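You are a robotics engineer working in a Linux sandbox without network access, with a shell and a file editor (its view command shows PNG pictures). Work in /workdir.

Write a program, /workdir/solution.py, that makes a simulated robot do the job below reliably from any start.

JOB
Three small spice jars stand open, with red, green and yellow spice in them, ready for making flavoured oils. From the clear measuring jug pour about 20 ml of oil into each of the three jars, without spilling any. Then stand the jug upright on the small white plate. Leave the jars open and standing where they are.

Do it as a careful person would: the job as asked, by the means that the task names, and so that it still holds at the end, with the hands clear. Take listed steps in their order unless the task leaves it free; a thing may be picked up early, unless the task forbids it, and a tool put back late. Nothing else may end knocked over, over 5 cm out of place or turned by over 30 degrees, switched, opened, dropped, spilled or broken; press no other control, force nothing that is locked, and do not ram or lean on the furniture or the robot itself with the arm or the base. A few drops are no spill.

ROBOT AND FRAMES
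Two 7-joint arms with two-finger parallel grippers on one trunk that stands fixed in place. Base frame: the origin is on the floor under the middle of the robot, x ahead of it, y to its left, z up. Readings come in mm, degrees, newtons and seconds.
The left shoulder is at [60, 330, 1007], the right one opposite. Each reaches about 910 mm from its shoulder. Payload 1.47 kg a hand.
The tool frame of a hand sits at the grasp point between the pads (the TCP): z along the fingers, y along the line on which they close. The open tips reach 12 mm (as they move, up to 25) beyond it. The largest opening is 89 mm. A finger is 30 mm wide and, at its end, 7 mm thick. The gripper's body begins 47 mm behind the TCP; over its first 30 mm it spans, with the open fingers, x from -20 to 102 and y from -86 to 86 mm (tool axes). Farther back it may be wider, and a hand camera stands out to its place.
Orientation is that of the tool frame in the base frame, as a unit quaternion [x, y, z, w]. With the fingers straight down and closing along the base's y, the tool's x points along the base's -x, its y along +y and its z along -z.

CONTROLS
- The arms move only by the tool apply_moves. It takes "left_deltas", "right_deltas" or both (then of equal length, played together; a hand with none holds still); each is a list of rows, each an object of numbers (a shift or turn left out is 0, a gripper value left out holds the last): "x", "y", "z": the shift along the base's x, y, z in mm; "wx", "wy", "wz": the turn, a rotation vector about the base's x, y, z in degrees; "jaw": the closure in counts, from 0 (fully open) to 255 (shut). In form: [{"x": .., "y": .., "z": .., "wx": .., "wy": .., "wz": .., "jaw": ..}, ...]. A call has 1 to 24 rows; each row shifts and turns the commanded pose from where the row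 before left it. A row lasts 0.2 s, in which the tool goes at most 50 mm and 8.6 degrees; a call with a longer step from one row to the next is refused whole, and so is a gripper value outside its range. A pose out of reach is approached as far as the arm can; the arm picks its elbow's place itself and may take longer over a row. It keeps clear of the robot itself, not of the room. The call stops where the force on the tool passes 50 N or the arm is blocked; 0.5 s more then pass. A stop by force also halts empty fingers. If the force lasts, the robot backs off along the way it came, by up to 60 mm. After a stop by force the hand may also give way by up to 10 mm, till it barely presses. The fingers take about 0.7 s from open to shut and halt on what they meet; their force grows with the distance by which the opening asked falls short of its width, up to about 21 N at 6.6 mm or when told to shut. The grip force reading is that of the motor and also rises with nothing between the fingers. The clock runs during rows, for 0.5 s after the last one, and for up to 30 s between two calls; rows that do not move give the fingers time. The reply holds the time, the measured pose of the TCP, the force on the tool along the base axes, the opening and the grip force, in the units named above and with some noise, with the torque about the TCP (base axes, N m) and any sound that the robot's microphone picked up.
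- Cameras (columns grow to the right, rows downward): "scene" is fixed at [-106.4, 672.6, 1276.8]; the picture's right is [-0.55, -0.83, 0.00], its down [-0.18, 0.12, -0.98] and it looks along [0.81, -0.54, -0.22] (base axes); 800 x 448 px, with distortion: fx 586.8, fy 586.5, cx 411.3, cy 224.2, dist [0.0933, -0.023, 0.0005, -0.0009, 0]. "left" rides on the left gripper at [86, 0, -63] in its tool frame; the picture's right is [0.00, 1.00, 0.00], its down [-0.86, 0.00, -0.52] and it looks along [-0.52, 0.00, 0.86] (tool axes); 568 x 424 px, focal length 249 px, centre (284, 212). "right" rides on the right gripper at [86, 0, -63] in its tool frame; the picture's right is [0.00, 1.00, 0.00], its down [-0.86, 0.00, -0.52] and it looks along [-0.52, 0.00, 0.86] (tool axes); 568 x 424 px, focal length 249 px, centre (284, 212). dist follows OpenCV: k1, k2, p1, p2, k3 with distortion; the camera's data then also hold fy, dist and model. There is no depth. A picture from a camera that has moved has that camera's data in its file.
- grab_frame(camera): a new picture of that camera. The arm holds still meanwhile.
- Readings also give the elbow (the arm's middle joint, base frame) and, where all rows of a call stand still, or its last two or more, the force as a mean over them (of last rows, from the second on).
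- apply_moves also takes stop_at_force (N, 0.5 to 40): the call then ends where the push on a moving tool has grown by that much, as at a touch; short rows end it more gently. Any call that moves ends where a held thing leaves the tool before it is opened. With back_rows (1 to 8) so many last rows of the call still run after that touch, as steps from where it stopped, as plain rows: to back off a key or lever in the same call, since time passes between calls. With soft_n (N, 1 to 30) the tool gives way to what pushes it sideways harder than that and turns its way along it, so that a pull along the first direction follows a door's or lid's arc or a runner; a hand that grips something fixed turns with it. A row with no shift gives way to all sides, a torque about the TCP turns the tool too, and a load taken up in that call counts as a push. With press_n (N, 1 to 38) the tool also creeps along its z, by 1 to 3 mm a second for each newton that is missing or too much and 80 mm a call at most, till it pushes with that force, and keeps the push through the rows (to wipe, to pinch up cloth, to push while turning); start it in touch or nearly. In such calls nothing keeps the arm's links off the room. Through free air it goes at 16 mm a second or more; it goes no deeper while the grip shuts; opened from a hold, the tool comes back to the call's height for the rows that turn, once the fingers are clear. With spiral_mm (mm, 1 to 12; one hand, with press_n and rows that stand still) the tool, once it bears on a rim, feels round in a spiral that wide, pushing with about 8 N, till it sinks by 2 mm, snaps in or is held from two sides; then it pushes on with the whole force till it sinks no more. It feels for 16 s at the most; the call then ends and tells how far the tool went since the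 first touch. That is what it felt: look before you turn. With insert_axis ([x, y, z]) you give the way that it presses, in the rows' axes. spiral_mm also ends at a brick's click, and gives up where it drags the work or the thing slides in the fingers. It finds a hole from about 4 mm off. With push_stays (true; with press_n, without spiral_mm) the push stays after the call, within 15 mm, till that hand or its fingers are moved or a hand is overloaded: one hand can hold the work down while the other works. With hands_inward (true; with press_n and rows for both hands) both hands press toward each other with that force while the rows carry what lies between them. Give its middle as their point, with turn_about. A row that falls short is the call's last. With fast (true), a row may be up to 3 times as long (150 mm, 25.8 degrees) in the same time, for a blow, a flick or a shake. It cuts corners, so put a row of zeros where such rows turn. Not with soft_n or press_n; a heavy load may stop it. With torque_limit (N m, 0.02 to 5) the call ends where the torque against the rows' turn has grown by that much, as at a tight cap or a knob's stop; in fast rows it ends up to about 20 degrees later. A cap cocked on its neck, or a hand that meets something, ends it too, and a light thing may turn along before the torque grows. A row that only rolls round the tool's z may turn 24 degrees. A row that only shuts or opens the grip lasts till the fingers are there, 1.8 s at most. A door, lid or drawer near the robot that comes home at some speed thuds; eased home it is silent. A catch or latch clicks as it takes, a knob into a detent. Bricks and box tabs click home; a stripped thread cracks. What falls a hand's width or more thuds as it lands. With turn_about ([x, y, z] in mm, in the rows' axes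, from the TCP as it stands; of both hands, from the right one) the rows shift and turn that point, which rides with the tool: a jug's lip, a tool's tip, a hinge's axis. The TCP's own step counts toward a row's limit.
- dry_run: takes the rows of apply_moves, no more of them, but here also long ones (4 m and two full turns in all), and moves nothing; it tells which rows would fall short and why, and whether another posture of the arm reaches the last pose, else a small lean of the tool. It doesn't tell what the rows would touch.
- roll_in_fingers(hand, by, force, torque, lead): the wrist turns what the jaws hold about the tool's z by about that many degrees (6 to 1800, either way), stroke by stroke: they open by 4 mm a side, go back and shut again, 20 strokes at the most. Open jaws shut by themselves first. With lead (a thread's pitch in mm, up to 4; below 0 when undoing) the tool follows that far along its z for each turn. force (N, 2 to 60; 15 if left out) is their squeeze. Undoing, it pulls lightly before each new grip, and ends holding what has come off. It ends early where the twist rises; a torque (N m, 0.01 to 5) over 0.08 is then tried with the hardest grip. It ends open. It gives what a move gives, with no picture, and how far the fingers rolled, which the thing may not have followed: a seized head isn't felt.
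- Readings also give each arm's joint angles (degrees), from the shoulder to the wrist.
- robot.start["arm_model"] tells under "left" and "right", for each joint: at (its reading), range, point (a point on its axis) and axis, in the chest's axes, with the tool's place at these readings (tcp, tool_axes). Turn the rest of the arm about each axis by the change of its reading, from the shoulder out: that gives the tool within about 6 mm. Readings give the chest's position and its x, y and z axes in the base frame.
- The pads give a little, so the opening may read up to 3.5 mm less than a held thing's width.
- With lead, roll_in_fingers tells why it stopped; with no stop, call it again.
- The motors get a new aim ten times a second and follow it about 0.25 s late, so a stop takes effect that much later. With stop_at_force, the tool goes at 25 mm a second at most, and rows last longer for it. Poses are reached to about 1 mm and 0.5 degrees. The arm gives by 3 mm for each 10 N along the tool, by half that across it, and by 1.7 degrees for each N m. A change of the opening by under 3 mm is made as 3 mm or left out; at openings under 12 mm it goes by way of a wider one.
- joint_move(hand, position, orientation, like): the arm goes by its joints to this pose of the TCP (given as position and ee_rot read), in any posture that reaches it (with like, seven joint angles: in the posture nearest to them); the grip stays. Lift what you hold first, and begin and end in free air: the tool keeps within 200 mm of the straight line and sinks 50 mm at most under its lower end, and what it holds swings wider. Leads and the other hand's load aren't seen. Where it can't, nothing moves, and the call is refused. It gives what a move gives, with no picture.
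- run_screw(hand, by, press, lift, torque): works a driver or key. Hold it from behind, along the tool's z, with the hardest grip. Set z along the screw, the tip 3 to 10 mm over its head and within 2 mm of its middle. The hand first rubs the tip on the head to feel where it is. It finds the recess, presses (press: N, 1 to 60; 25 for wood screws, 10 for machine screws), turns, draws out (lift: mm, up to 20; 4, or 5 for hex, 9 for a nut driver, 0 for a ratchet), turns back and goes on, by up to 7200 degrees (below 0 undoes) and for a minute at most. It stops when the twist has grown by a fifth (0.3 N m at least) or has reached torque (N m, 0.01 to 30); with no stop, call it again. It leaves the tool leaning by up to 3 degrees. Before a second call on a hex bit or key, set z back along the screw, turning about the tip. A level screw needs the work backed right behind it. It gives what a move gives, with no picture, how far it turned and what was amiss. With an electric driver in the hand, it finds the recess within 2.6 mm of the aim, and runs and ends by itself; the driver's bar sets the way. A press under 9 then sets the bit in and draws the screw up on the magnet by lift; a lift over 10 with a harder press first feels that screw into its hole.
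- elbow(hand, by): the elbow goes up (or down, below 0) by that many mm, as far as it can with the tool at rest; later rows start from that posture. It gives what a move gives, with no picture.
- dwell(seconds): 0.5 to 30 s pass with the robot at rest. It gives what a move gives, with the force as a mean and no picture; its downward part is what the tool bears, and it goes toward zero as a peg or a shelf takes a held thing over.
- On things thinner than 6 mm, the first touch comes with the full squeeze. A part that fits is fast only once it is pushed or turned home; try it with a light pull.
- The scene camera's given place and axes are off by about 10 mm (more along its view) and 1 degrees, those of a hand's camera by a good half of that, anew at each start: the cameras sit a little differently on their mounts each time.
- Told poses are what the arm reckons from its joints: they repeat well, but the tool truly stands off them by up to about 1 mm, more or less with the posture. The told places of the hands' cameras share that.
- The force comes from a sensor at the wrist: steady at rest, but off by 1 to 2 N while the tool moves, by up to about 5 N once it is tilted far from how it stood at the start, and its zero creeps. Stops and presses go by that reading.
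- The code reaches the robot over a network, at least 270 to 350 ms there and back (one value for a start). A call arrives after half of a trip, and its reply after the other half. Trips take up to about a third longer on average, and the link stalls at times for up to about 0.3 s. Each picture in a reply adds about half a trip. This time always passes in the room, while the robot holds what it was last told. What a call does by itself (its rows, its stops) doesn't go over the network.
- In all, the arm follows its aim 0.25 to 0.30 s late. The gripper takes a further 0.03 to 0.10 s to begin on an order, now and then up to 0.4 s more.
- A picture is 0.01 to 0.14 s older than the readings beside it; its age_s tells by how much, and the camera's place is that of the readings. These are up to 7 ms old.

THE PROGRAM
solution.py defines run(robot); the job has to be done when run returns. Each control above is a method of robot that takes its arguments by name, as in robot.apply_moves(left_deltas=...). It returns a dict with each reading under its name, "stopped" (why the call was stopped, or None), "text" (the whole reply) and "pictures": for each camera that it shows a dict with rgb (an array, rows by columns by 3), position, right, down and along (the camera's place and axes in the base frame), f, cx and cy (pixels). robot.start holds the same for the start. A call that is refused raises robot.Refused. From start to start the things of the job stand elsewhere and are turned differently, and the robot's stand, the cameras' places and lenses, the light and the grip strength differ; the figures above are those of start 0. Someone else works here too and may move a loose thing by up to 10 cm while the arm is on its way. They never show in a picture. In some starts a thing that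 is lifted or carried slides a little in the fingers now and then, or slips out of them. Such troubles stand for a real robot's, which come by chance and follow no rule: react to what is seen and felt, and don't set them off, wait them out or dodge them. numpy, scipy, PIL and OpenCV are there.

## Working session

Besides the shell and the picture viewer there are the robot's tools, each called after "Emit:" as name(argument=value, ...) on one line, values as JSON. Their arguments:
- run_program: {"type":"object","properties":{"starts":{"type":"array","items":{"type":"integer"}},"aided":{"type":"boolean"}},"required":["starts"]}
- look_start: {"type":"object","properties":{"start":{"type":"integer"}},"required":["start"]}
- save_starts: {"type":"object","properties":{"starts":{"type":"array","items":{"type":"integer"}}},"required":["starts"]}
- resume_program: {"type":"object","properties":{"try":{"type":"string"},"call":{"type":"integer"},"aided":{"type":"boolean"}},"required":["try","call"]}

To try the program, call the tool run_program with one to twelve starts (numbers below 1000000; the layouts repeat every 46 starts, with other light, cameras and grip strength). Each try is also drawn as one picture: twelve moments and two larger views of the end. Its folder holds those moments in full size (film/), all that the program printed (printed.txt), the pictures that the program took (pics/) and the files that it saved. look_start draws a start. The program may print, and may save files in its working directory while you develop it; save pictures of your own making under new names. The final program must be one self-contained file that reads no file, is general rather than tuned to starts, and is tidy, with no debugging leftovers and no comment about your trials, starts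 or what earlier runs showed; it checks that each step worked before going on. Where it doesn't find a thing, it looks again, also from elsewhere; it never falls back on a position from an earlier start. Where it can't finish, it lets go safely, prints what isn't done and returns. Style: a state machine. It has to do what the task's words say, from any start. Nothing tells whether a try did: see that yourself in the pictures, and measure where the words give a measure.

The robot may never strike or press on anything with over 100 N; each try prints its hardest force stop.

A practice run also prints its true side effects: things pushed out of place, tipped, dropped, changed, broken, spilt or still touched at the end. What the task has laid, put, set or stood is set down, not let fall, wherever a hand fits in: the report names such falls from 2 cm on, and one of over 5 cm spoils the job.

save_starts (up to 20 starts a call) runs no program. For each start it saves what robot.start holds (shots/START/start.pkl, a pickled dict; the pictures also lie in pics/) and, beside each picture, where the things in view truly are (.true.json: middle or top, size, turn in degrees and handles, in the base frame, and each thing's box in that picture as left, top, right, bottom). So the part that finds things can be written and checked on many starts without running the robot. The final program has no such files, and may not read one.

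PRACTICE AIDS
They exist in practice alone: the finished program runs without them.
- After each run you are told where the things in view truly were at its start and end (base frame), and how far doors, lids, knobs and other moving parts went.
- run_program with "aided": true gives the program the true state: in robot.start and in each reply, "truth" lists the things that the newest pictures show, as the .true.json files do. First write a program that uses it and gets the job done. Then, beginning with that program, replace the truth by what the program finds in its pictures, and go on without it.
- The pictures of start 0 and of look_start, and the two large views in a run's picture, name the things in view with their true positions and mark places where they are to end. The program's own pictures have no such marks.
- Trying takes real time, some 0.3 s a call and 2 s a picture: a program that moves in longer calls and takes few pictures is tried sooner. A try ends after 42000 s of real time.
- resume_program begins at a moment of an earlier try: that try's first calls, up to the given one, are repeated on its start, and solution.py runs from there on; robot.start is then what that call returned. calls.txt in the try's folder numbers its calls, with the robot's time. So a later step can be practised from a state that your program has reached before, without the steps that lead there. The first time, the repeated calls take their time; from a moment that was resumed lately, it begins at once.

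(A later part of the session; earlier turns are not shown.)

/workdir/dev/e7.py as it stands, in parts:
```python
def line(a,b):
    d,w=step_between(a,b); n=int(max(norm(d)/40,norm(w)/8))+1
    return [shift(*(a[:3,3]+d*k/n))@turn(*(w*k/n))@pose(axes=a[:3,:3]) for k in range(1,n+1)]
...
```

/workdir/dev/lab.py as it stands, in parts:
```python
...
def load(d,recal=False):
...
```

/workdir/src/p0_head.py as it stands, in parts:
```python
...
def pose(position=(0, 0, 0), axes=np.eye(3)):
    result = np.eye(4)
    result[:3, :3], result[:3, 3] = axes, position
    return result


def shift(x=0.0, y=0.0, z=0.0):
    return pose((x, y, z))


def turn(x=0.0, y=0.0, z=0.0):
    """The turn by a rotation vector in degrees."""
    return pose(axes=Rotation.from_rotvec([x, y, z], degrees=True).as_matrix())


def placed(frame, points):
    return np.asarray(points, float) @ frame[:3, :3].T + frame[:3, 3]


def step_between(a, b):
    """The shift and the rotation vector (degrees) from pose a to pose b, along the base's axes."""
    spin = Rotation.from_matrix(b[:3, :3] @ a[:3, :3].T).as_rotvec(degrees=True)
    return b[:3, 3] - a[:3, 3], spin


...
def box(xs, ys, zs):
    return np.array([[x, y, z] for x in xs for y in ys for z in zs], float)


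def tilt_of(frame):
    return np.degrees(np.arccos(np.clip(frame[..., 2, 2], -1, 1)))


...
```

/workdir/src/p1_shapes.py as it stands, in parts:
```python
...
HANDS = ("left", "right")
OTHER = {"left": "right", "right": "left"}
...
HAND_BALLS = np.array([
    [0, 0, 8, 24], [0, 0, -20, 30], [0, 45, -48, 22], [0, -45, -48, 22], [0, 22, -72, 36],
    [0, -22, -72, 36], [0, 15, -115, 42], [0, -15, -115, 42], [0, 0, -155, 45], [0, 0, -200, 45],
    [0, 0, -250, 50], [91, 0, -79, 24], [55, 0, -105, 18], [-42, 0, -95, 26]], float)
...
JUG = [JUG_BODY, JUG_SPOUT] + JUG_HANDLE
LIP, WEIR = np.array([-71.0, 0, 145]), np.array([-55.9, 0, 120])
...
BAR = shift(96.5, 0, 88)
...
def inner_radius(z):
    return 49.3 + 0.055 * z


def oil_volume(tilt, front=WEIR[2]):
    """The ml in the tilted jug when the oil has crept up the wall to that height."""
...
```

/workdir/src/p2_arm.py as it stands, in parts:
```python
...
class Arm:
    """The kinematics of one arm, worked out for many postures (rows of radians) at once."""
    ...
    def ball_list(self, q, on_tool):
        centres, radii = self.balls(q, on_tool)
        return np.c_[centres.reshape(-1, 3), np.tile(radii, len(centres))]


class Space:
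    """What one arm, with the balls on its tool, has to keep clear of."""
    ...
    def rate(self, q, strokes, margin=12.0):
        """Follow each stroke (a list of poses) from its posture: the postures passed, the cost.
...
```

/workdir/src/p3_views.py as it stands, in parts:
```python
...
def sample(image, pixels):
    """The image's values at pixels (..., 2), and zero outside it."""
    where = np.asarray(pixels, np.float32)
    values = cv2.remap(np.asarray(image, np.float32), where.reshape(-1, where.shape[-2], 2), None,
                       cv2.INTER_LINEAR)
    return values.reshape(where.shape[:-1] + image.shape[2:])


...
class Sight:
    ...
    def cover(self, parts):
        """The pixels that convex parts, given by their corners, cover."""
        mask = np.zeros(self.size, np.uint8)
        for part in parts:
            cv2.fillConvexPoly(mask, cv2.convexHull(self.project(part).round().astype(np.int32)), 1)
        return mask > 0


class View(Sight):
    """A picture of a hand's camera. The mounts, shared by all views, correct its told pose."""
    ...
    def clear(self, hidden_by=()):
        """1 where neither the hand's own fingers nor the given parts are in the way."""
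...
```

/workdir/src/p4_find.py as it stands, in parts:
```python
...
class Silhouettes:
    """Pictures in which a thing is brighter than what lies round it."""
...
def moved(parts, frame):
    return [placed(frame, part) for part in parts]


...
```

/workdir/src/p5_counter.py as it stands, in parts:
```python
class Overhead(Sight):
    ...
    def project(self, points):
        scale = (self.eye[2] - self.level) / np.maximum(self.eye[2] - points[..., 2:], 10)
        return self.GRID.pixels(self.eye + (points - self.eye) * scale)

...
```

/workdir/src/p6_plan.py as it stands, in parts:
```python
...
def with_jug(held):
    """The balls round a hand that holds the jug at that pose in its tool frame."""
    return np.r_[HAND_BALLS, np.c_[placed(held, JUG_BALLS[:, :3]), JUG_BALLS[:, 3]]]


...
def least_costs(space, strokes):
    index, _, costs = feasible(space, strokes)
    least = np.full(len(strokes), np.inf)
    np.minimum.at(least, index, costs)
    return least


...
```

View /workdir/v/a.png

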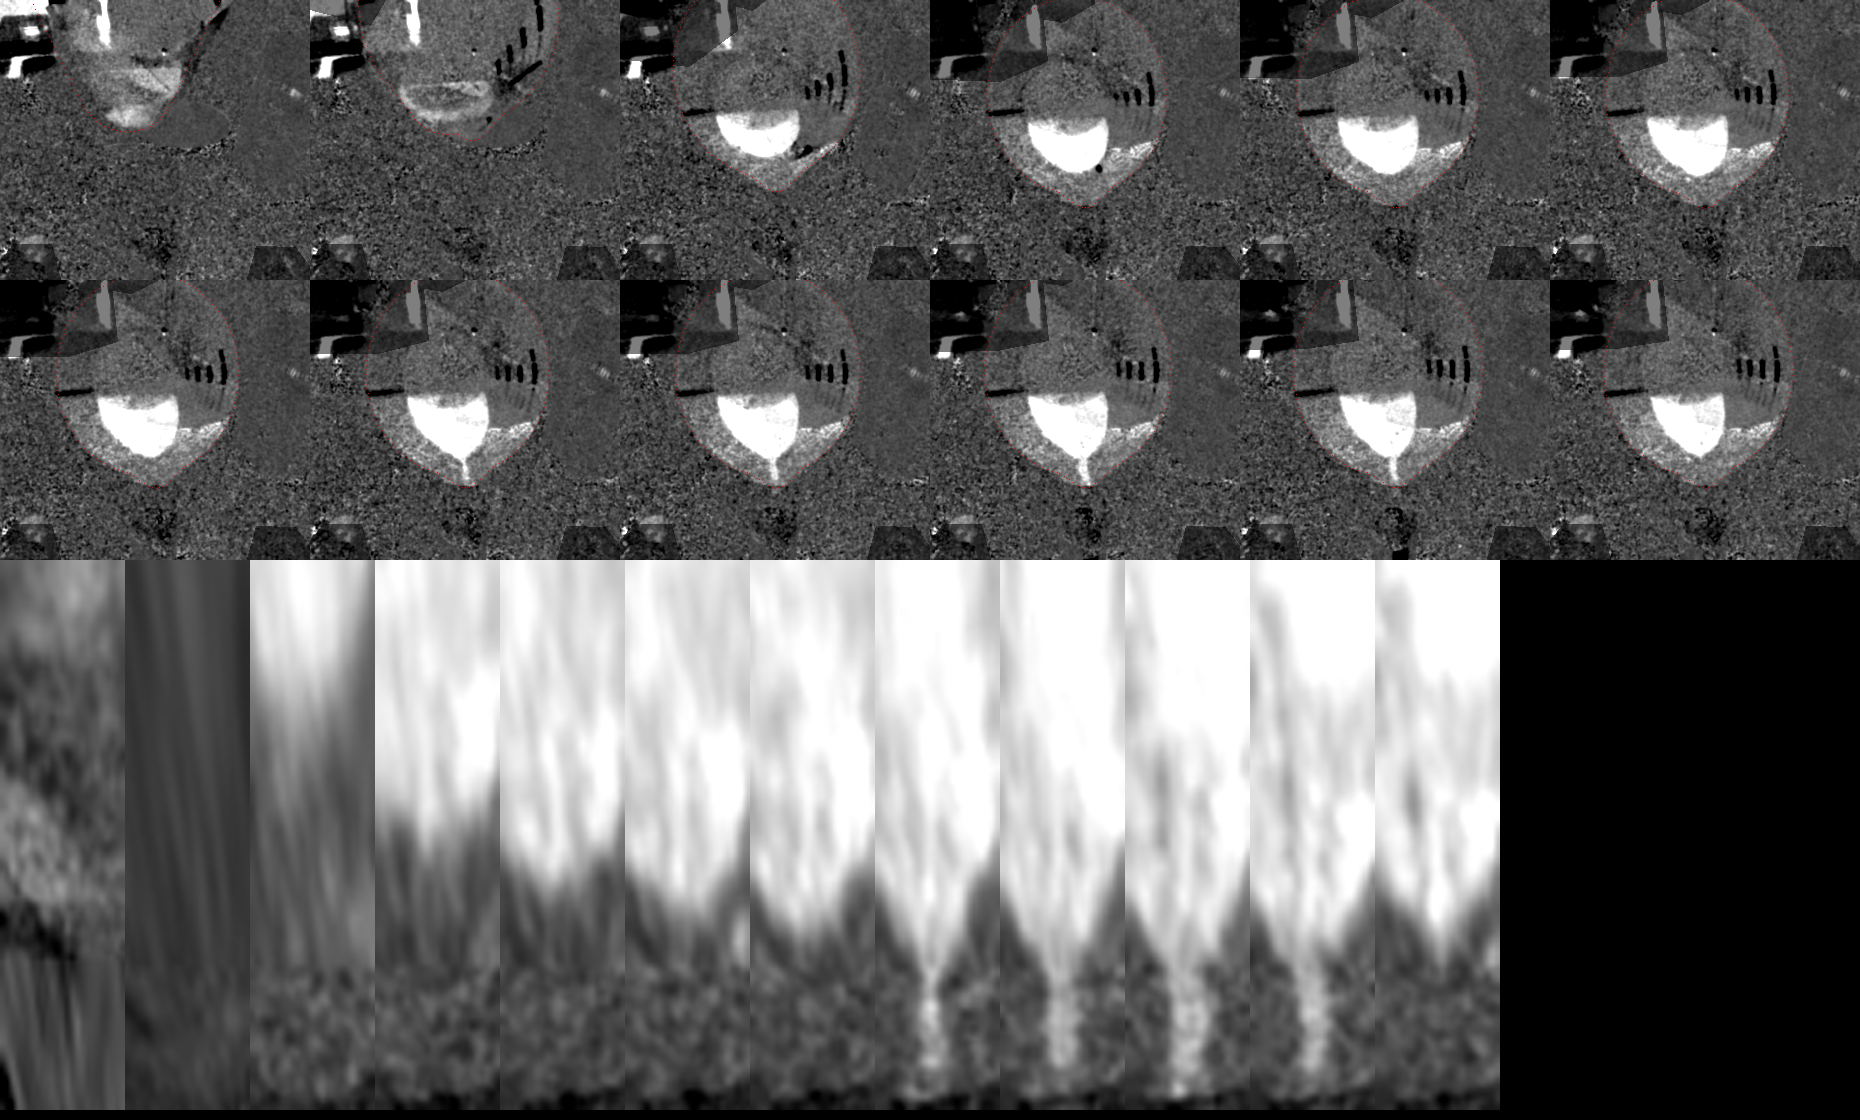

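```bash
cd /workdir && cat > src/p7_watch.py <<'EOF'

# ------------------------------------------------------------------------- watching the spout

class Spout:
    """The tilted jug, in a view from where an earlier one shows the bare background."""

    HAND = [box((-22, 22), (-26, 26), (-20, 28)), box((-40, 40), (-70, 70), (-160, -28)),
            box((40, 112), (-26, 26), (-115, -52))]

    def __init__(self, view, background, tool, held):
        self.view, self.tool = view, tool
        self.clear = view.clear(moved(self.HAND, tool))
        change = view.tint - background.tint
        beside = (self.clear > 0) & ~view.cover(moved(JUG, tool @ held))
        self.change = change - np.median(change[beside])

    def fit(self, held):
        """The jug's pose in the tool's frame, given how it was held, and how clear its outline is."""
        def slid(x):
            return held @ BAR @ shift(*x[:3]) @ turn(x[3], 0, 0) @ inv(BAR)

        def shape(x):
            return moved(JUG[:2], self.tool @ slid(x))

        def cost(x):
            return 0.004 * np.log1p((x / [0.7, 4, 4, 3]) ** 2).sum() + 0.001 * x[0] ** 2

        x, image = np.zeros(4), np.clip(self.change / 0.025, -0.3, 1)
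        for width in (9.0, 4.0, 2.0):
            edges = Silhouettes([self.view], [image], [self.clear], width)
            x, contrast = edges.fit(shape, x, width * np.array([0.2, 0.7, 0.7, 0.5]), cost)
        return slid(x), contrast

    def strip(self, held, line, reach):
        """How much greener it has become along a line in the jug (rows) and beside it (columns)."""
        aside = np.arange(-reach, reach + 1)[:, None] * [0, 1, 0]
        return sample(self.change, self.view.project(placed(self.tool @ held, line[:, None] + aside)))

    def front(self, held):
        """How far up the wall the pool has crept."""
        z = np.arange(40, WEIR[2])
        green = np.median(self.strip(held, np.c_[-inner_radius(z), 0 * z, z], 4), axis=1)
        return z[np.cumsum(np.clip(green - 0.045, -0.01, 0.03)).argmax()]

    def rivulet(self, held):
        """How clearly a green line runs down the spout."""
        strip = self.strip(held, np.linspace(WEIR, LIP, 30)[3:-4], 13)
        across = ndimage.uniform_filter1d(np.median(strip, axis=0), 3)
        return np.max(across[6:-6] - np.maximum(across[:-12], across[12:]))

EOF
cat > t18.py <<'EOF'
exec(open('dev/lab.py').read())
L=pickle.load(open('runs/007_start7/log.pkl','rb')); c=np.load('c7.npy'); M={'right':pose(c[:3],Rotation.from_rotvec(c[3:6]).as_matrix())}
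bg=[View(l['pic'],'right',88.8,M) for l in L if l['tag']=='lift2'][0]
held=inv(turn(z=90)@turn(y=-120)@shift(z=-13))@turn(y=-1.9)@inv(BAR)
for l in L[12:]:
    v=View(l['pic'],'right',88.8,M); tool=pose(l['read']['left_position'],Rotation.from_quat(l['read']['left_ee_rot']).as_matrix())
    s=Spout(v,bg,tool,held); h,con=s.fit(held); t=tilt_of(tool@h)
    print(l['tag'],l['read']['time'],round(t,2),round(con,2),s.front(h),round(oil_volume(max(t,1),s.front(h))),round(s.rivulet(h),3),end=' | ')
EOF
python3 t18.py; df -h /workdir | tail -1; ls runs/019_start1 runs/019_start1/pics | head -30; python3 -c "
import pickle,cv2,glob,numpy as np
L=pickle.load(open('runs/019_start1/log.pkl','rb')); F=sorted(glob.glob('runs/019_start1/pics/*.png')); print(len(L),len(F),[np.abs(cv2.imread(f)[...,::-1].astype(int)-L[-1]['pic']['rgb']).max() for f in F[-1:]]); print(L[-1]['text']); print(L[-1]['read'].keys(), L[-1]['pic'].keys())"
```

```text
t62 60.0 62.33 0.21 77.0 76 0.002 | t66 63.7 66.53 0.26 98.0 103 0.005 | q66.4 65.3 67.07 0.27 99.0 101 0.002 | t66.4 67.2 67.08 0.26 98.0 99 0.003 | q66.8 68.7 67.07 0.27 99.0 101 0.002 | t66.8 70.5 67.07 0.26 99.0 101 0.003 | q67.2 72.2 67.87 0.27 103.0 105 0.001 | t67.2 74.1 67.95 0.26 102.0 102 0.001 | q67.6 75.7 68.16 0.26 102.0 100 0.001 | t67.6 77.6 68.16 0.27 102.0 100 0.005 | q68.0 79.2 68.58 0.27 105.0 104 0.003 | t68.0 81.0 68.58 0.25 105.0 104 0.001 | q68.4 82.7 69.08 0.27 106.0 102 0.003 | t68.4 84.5 69.16 0.25 106.0 101 0.001 | q68.8 86.0 69.16 0.26 106.0 101 0.002 | t68.8 87.8 69.16 0.25 106.0 101 0.003 | q69.2 89.5 69.58 0.26 110.0 107 0.003 | t69.2 91.4 69.64 0.26 111.0 109 0.003 | q69.6 93.0 70.06 0.26 116.0 117 0.001 | t69.6 94.8 70.06 0.27 114.0 112 0.003 | q70.0 96.4 70.65 0.25 119.0 118 0.005 | t70.0 98.3 70.65 0.26 119.0 118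 0.042 | q70.4 99.8 71.19 0.26 119.0 112 0.031 | t70.4 101.7 71.23 0.26 119.0 111 0.042 | q70.8 103.3 71.24 0.25 119.0 111 0.043 | t70.8 105.1 71.23 0.26 119.0 111 0.044 | q71.2 106.7 71.64 0.25 119.0 107 0.039 | t71.2 108.5 71.64 0.25 119.0 107 0.042 | q71.6 110.1 72.16 0.25 119.0 102 0.029 | t71.6 111.9 72.16 0.25 119.0 102 0.041 | q72.0 113.5 72.6 0.26 119.0 97 0.033 | t72.0 115.4 72.6 0.24 119.0 97 0.045 | q72.4 116.9 73.02 0.25 119.0 93 0.026 | t72.4 118.9 73.04 0.26 119.0 93 0.042 | q72.8 120.5 73.45 0.23 119.0 88 0.025 | t72.8 122.4 73.46 0.26 119.0 88 0.037 | q73.2 123.9 73.46 0.23 119.0 88 0.043 | t73.2 125.8 73.45 0.25 119.0 88 0.043 | q73.6 127.4 73.96 0.23 119.0 83 0.042 | t73.6 129.3 73.96 0.24 119.0 83 0.045 | hold 132.6 73.96 0.24 119.0 83 0.037 | hold 135.9 73.96 0.23 119.0 83 0.024 | hold 139.3 73.96 0.24 118.0 82 0.03 | hold 142.8 73.96 0.23 113.0 73 0.009 | hold 146.2 73.96 0.23 118.0 82 0.004 | hold 149.5 73.96 0.24 114.0 75 0.001 | hold 152.8 73.96 0.24 116.0 78 0.006 | hold 156.2 73.96 0.24 116.0 78 0.002 | back 160.1 66.71 0.26 112.0 141 0.0 | end 170.7 0.31 0.11 40.0 293 0.0 | /dev/vda        252G  2.2G   79G   3% /
runs/019_start1:
cal.pkl
calls.txt
film
film.png
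log.pkl
pics
printed.txt
solution.py

runs/019_start1/pics:
000_left.json
000_left.png
000_right.json
000_right.png
000_scene.json
000_scene.png
004_right.json
004_right.png
008_left.json
008_left.png
010_right.json
010_right.png
013_right.json
013_right.png
015_right.json
015_right.png
021_left.json
021_left.png
023_left.json
12 15 [np.int64(0)]
taken
dict_keys(['stopped', 'text', 'time', 'left_position', 'left_ee_rot', 'left_force', 'left_torque', 'left_grip_width', 'left_finger_force', 'left_joint angles', 'left_elbow', 'right_position', 'right_ee_rot', 'right_force', 'right_torque', 'right_grip_width', 'right_finger_force', 'right_joint angles', 'right_elbow', "left joints allow a turn about the tool's z of", 'chest position', 'chest axes']) dict_keys(['position', 'right', 'down', 'along', 'f', 'cx', 'cy', 'age_s', 'rgb'])
```

```bash
cd /workdir && cat > src/p8_body.py <<'EOF'

# --------------------------------------------------------------------------------- the robot

class Trouble(Exception):
    """A step did not work."""


class Body:
    """The robot with its last readings, what its hands bear and their ways out of tight places."""

    BRISK, GENTLE, SLOW, FEELING = (40, 8), (22, 5), (12, 3), (1.2, 1)  # mm and degrees a row

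    def __init__(self, robot):
        self.robot, self.readings = robot, robot.start
        self.arms = {hand: Arm(robot.start, hand) for hand in HANDS}
        self.mounts = {hand: np.eye(4) for hand in HANDS}
        self.held = dict.fromkeys(HANDS)  # the jug's pose in the frame of the tool that holds it
        self.way_out = {hand: [] for hand in HANDS}
        self.rng = np.random.default_rng(0)

    def tool(self, hand):
        axes = Rotation.from_quat(self.readings[hand + "_ee_rot"]).as_matrix()
        return pose(self.readings[hand + "_position"], axes)

    def posture(self, hand):
        return np.radians(self.readings[hand + "_joint angles"])

    def opening(self, hand):
        return self.readings[hand + "_grip_width"]

    def load(self, hand):
        return HAND_BALLS if self.held[hand] is None else with_jug(self.held[hand])

    def balls(self, hand):
        return self.arms[hand].ball_list(self.posture(hand), self.load(hand))

    def view(self, hand, reply):
        return View(reply["pictures"][hand], hand, self.opening(hand), self.mounts)

    def look(self, hand):
        return self.view(hand, self.robot.grab_frame(camera=hand))

    def wait(self, seconds):
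        self.readings = self.robot.dwell(seconds=seconds)

    def weight(self, hand):
        self.wait(1.0)
        return -self.readings[hand + "_mean force"][2]

    def play(self, hand, rows, **options):
        """Run the rows, and give why they were stopped, or None."""
        for first in range(0, len(rows), 24):
            options[hand + "_deltas"] = rows[first:first + 24]
            self.readings = self.robot.apply_moves(**options)
            if self.readings["stopped"]:
                break
        return self.readings["stopped"]

    @staticmethod
    def rows(poses, pace):
        """The rows that lead straight from each pose to the next."""
        result = []
        for a, b in zip(poses, poses[1:]):
            move, spin = step_between(a, b)
            count = int(max(norm(move) / pace[0], norm(spin) / pace[1])) + 1
            step = (np.r_[move, spin] / count).tolist()
            result += [dict(zip(("x", "y", "z", "wx", "wy", "wz"), step)) for _ in range(count)]
        return result

    def set_jaw(self, hand, jaw):
        self.play(hand, [{"jaw": jaw}])

    def move(self, hand, goals, pace=None, origin=None):
        """Go through the goals, from the origin if the hand was last sent there."""
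        pace = pace or (self.BRISK if self.held[hand] is None else self.GENTLE)
        origin = self.tool(hand) if origin is None else origin
        stopped = self.play(hand, self.rows([origin, *goals], pace))
        move, spin = step_between(self.tool(hand), goals[-1])
        if stopped or norm(move) > 8 or norm(spin) > 3:
            raise Trouble(f"the {hand} hand did not get where it was sent ({stopped or 'fell short'})")

    def enter(self, hand, goals, pace=GENTLE):
        """Go in among the things, and remember the way out."""
        for goal in goals:
            self.way_out[hand].insert(0, self.tool(hand))
            self.move(hand, [goal], pace)

    def leave(self, hand):
        goals, self.way_out[hand] = self.way_out[hand], []
        if goals:
            self.move(hand, goals, self.SLOW)

    def lower(self, hand, depth):
        """Sink by up to that depth, and tell whether something was touched on the way."""
        rows = self.rows([np.eye(4), shift(z=-depth)], self.FEELING)
        return bool(self.play(hand, rows, stop_at_force=3.5))

    def reach(self, hand, strokes, far, near=None, dislike=0.0, avoid=np.empty((0, 4))):
        """Go to the first pose of the best stroke that the arm can follow, and give its index.

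        far is the distance function for the way there, and near the space for the stroke. Gives
        None, without moving, where there is no way.
        """
        arm, others = self.arms[hand], self.balls(OTHER[hand])
        far = Space(arm, self.load(hand), far, others)
        near = near or far
        near = Space(arm, near.on_tool, near.distance, np.r_[others, avoid])
        dislike = dislike + np.zeros(len(strokes))
        costs = least_costs(near, strokes) + dislike
        picks = np.argsort(costs)[:min(8, np.isfinite(costs).sum())]
        options = []
        for detours in (1, 2, 3, 4) if len(picks) else ():
            ways = far.ways(self.posture(hand), strokes[picks, 0], self.rng,
                            self.held[hand] is not None, detours)
            if ways:
                index = picks[[way.goal for way in ways]]
                rated = near.rate([way.posture for way in ways], strokes[index])[1] + dislike[index]
                options += [(cost + 0.3 * way.length, k, way)
                            for cost, k, way in zip(rated, index, ways) if np.isfinite(cost)]
                if rated.min() < costs.min() + detours:
                    break
        if not options:
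            return None
        _, chosen, way = min(options, key=lambda option: option[0])
        self.move(hand, way.poses)
        return chosen

EOF
```

```text
(no output)
```

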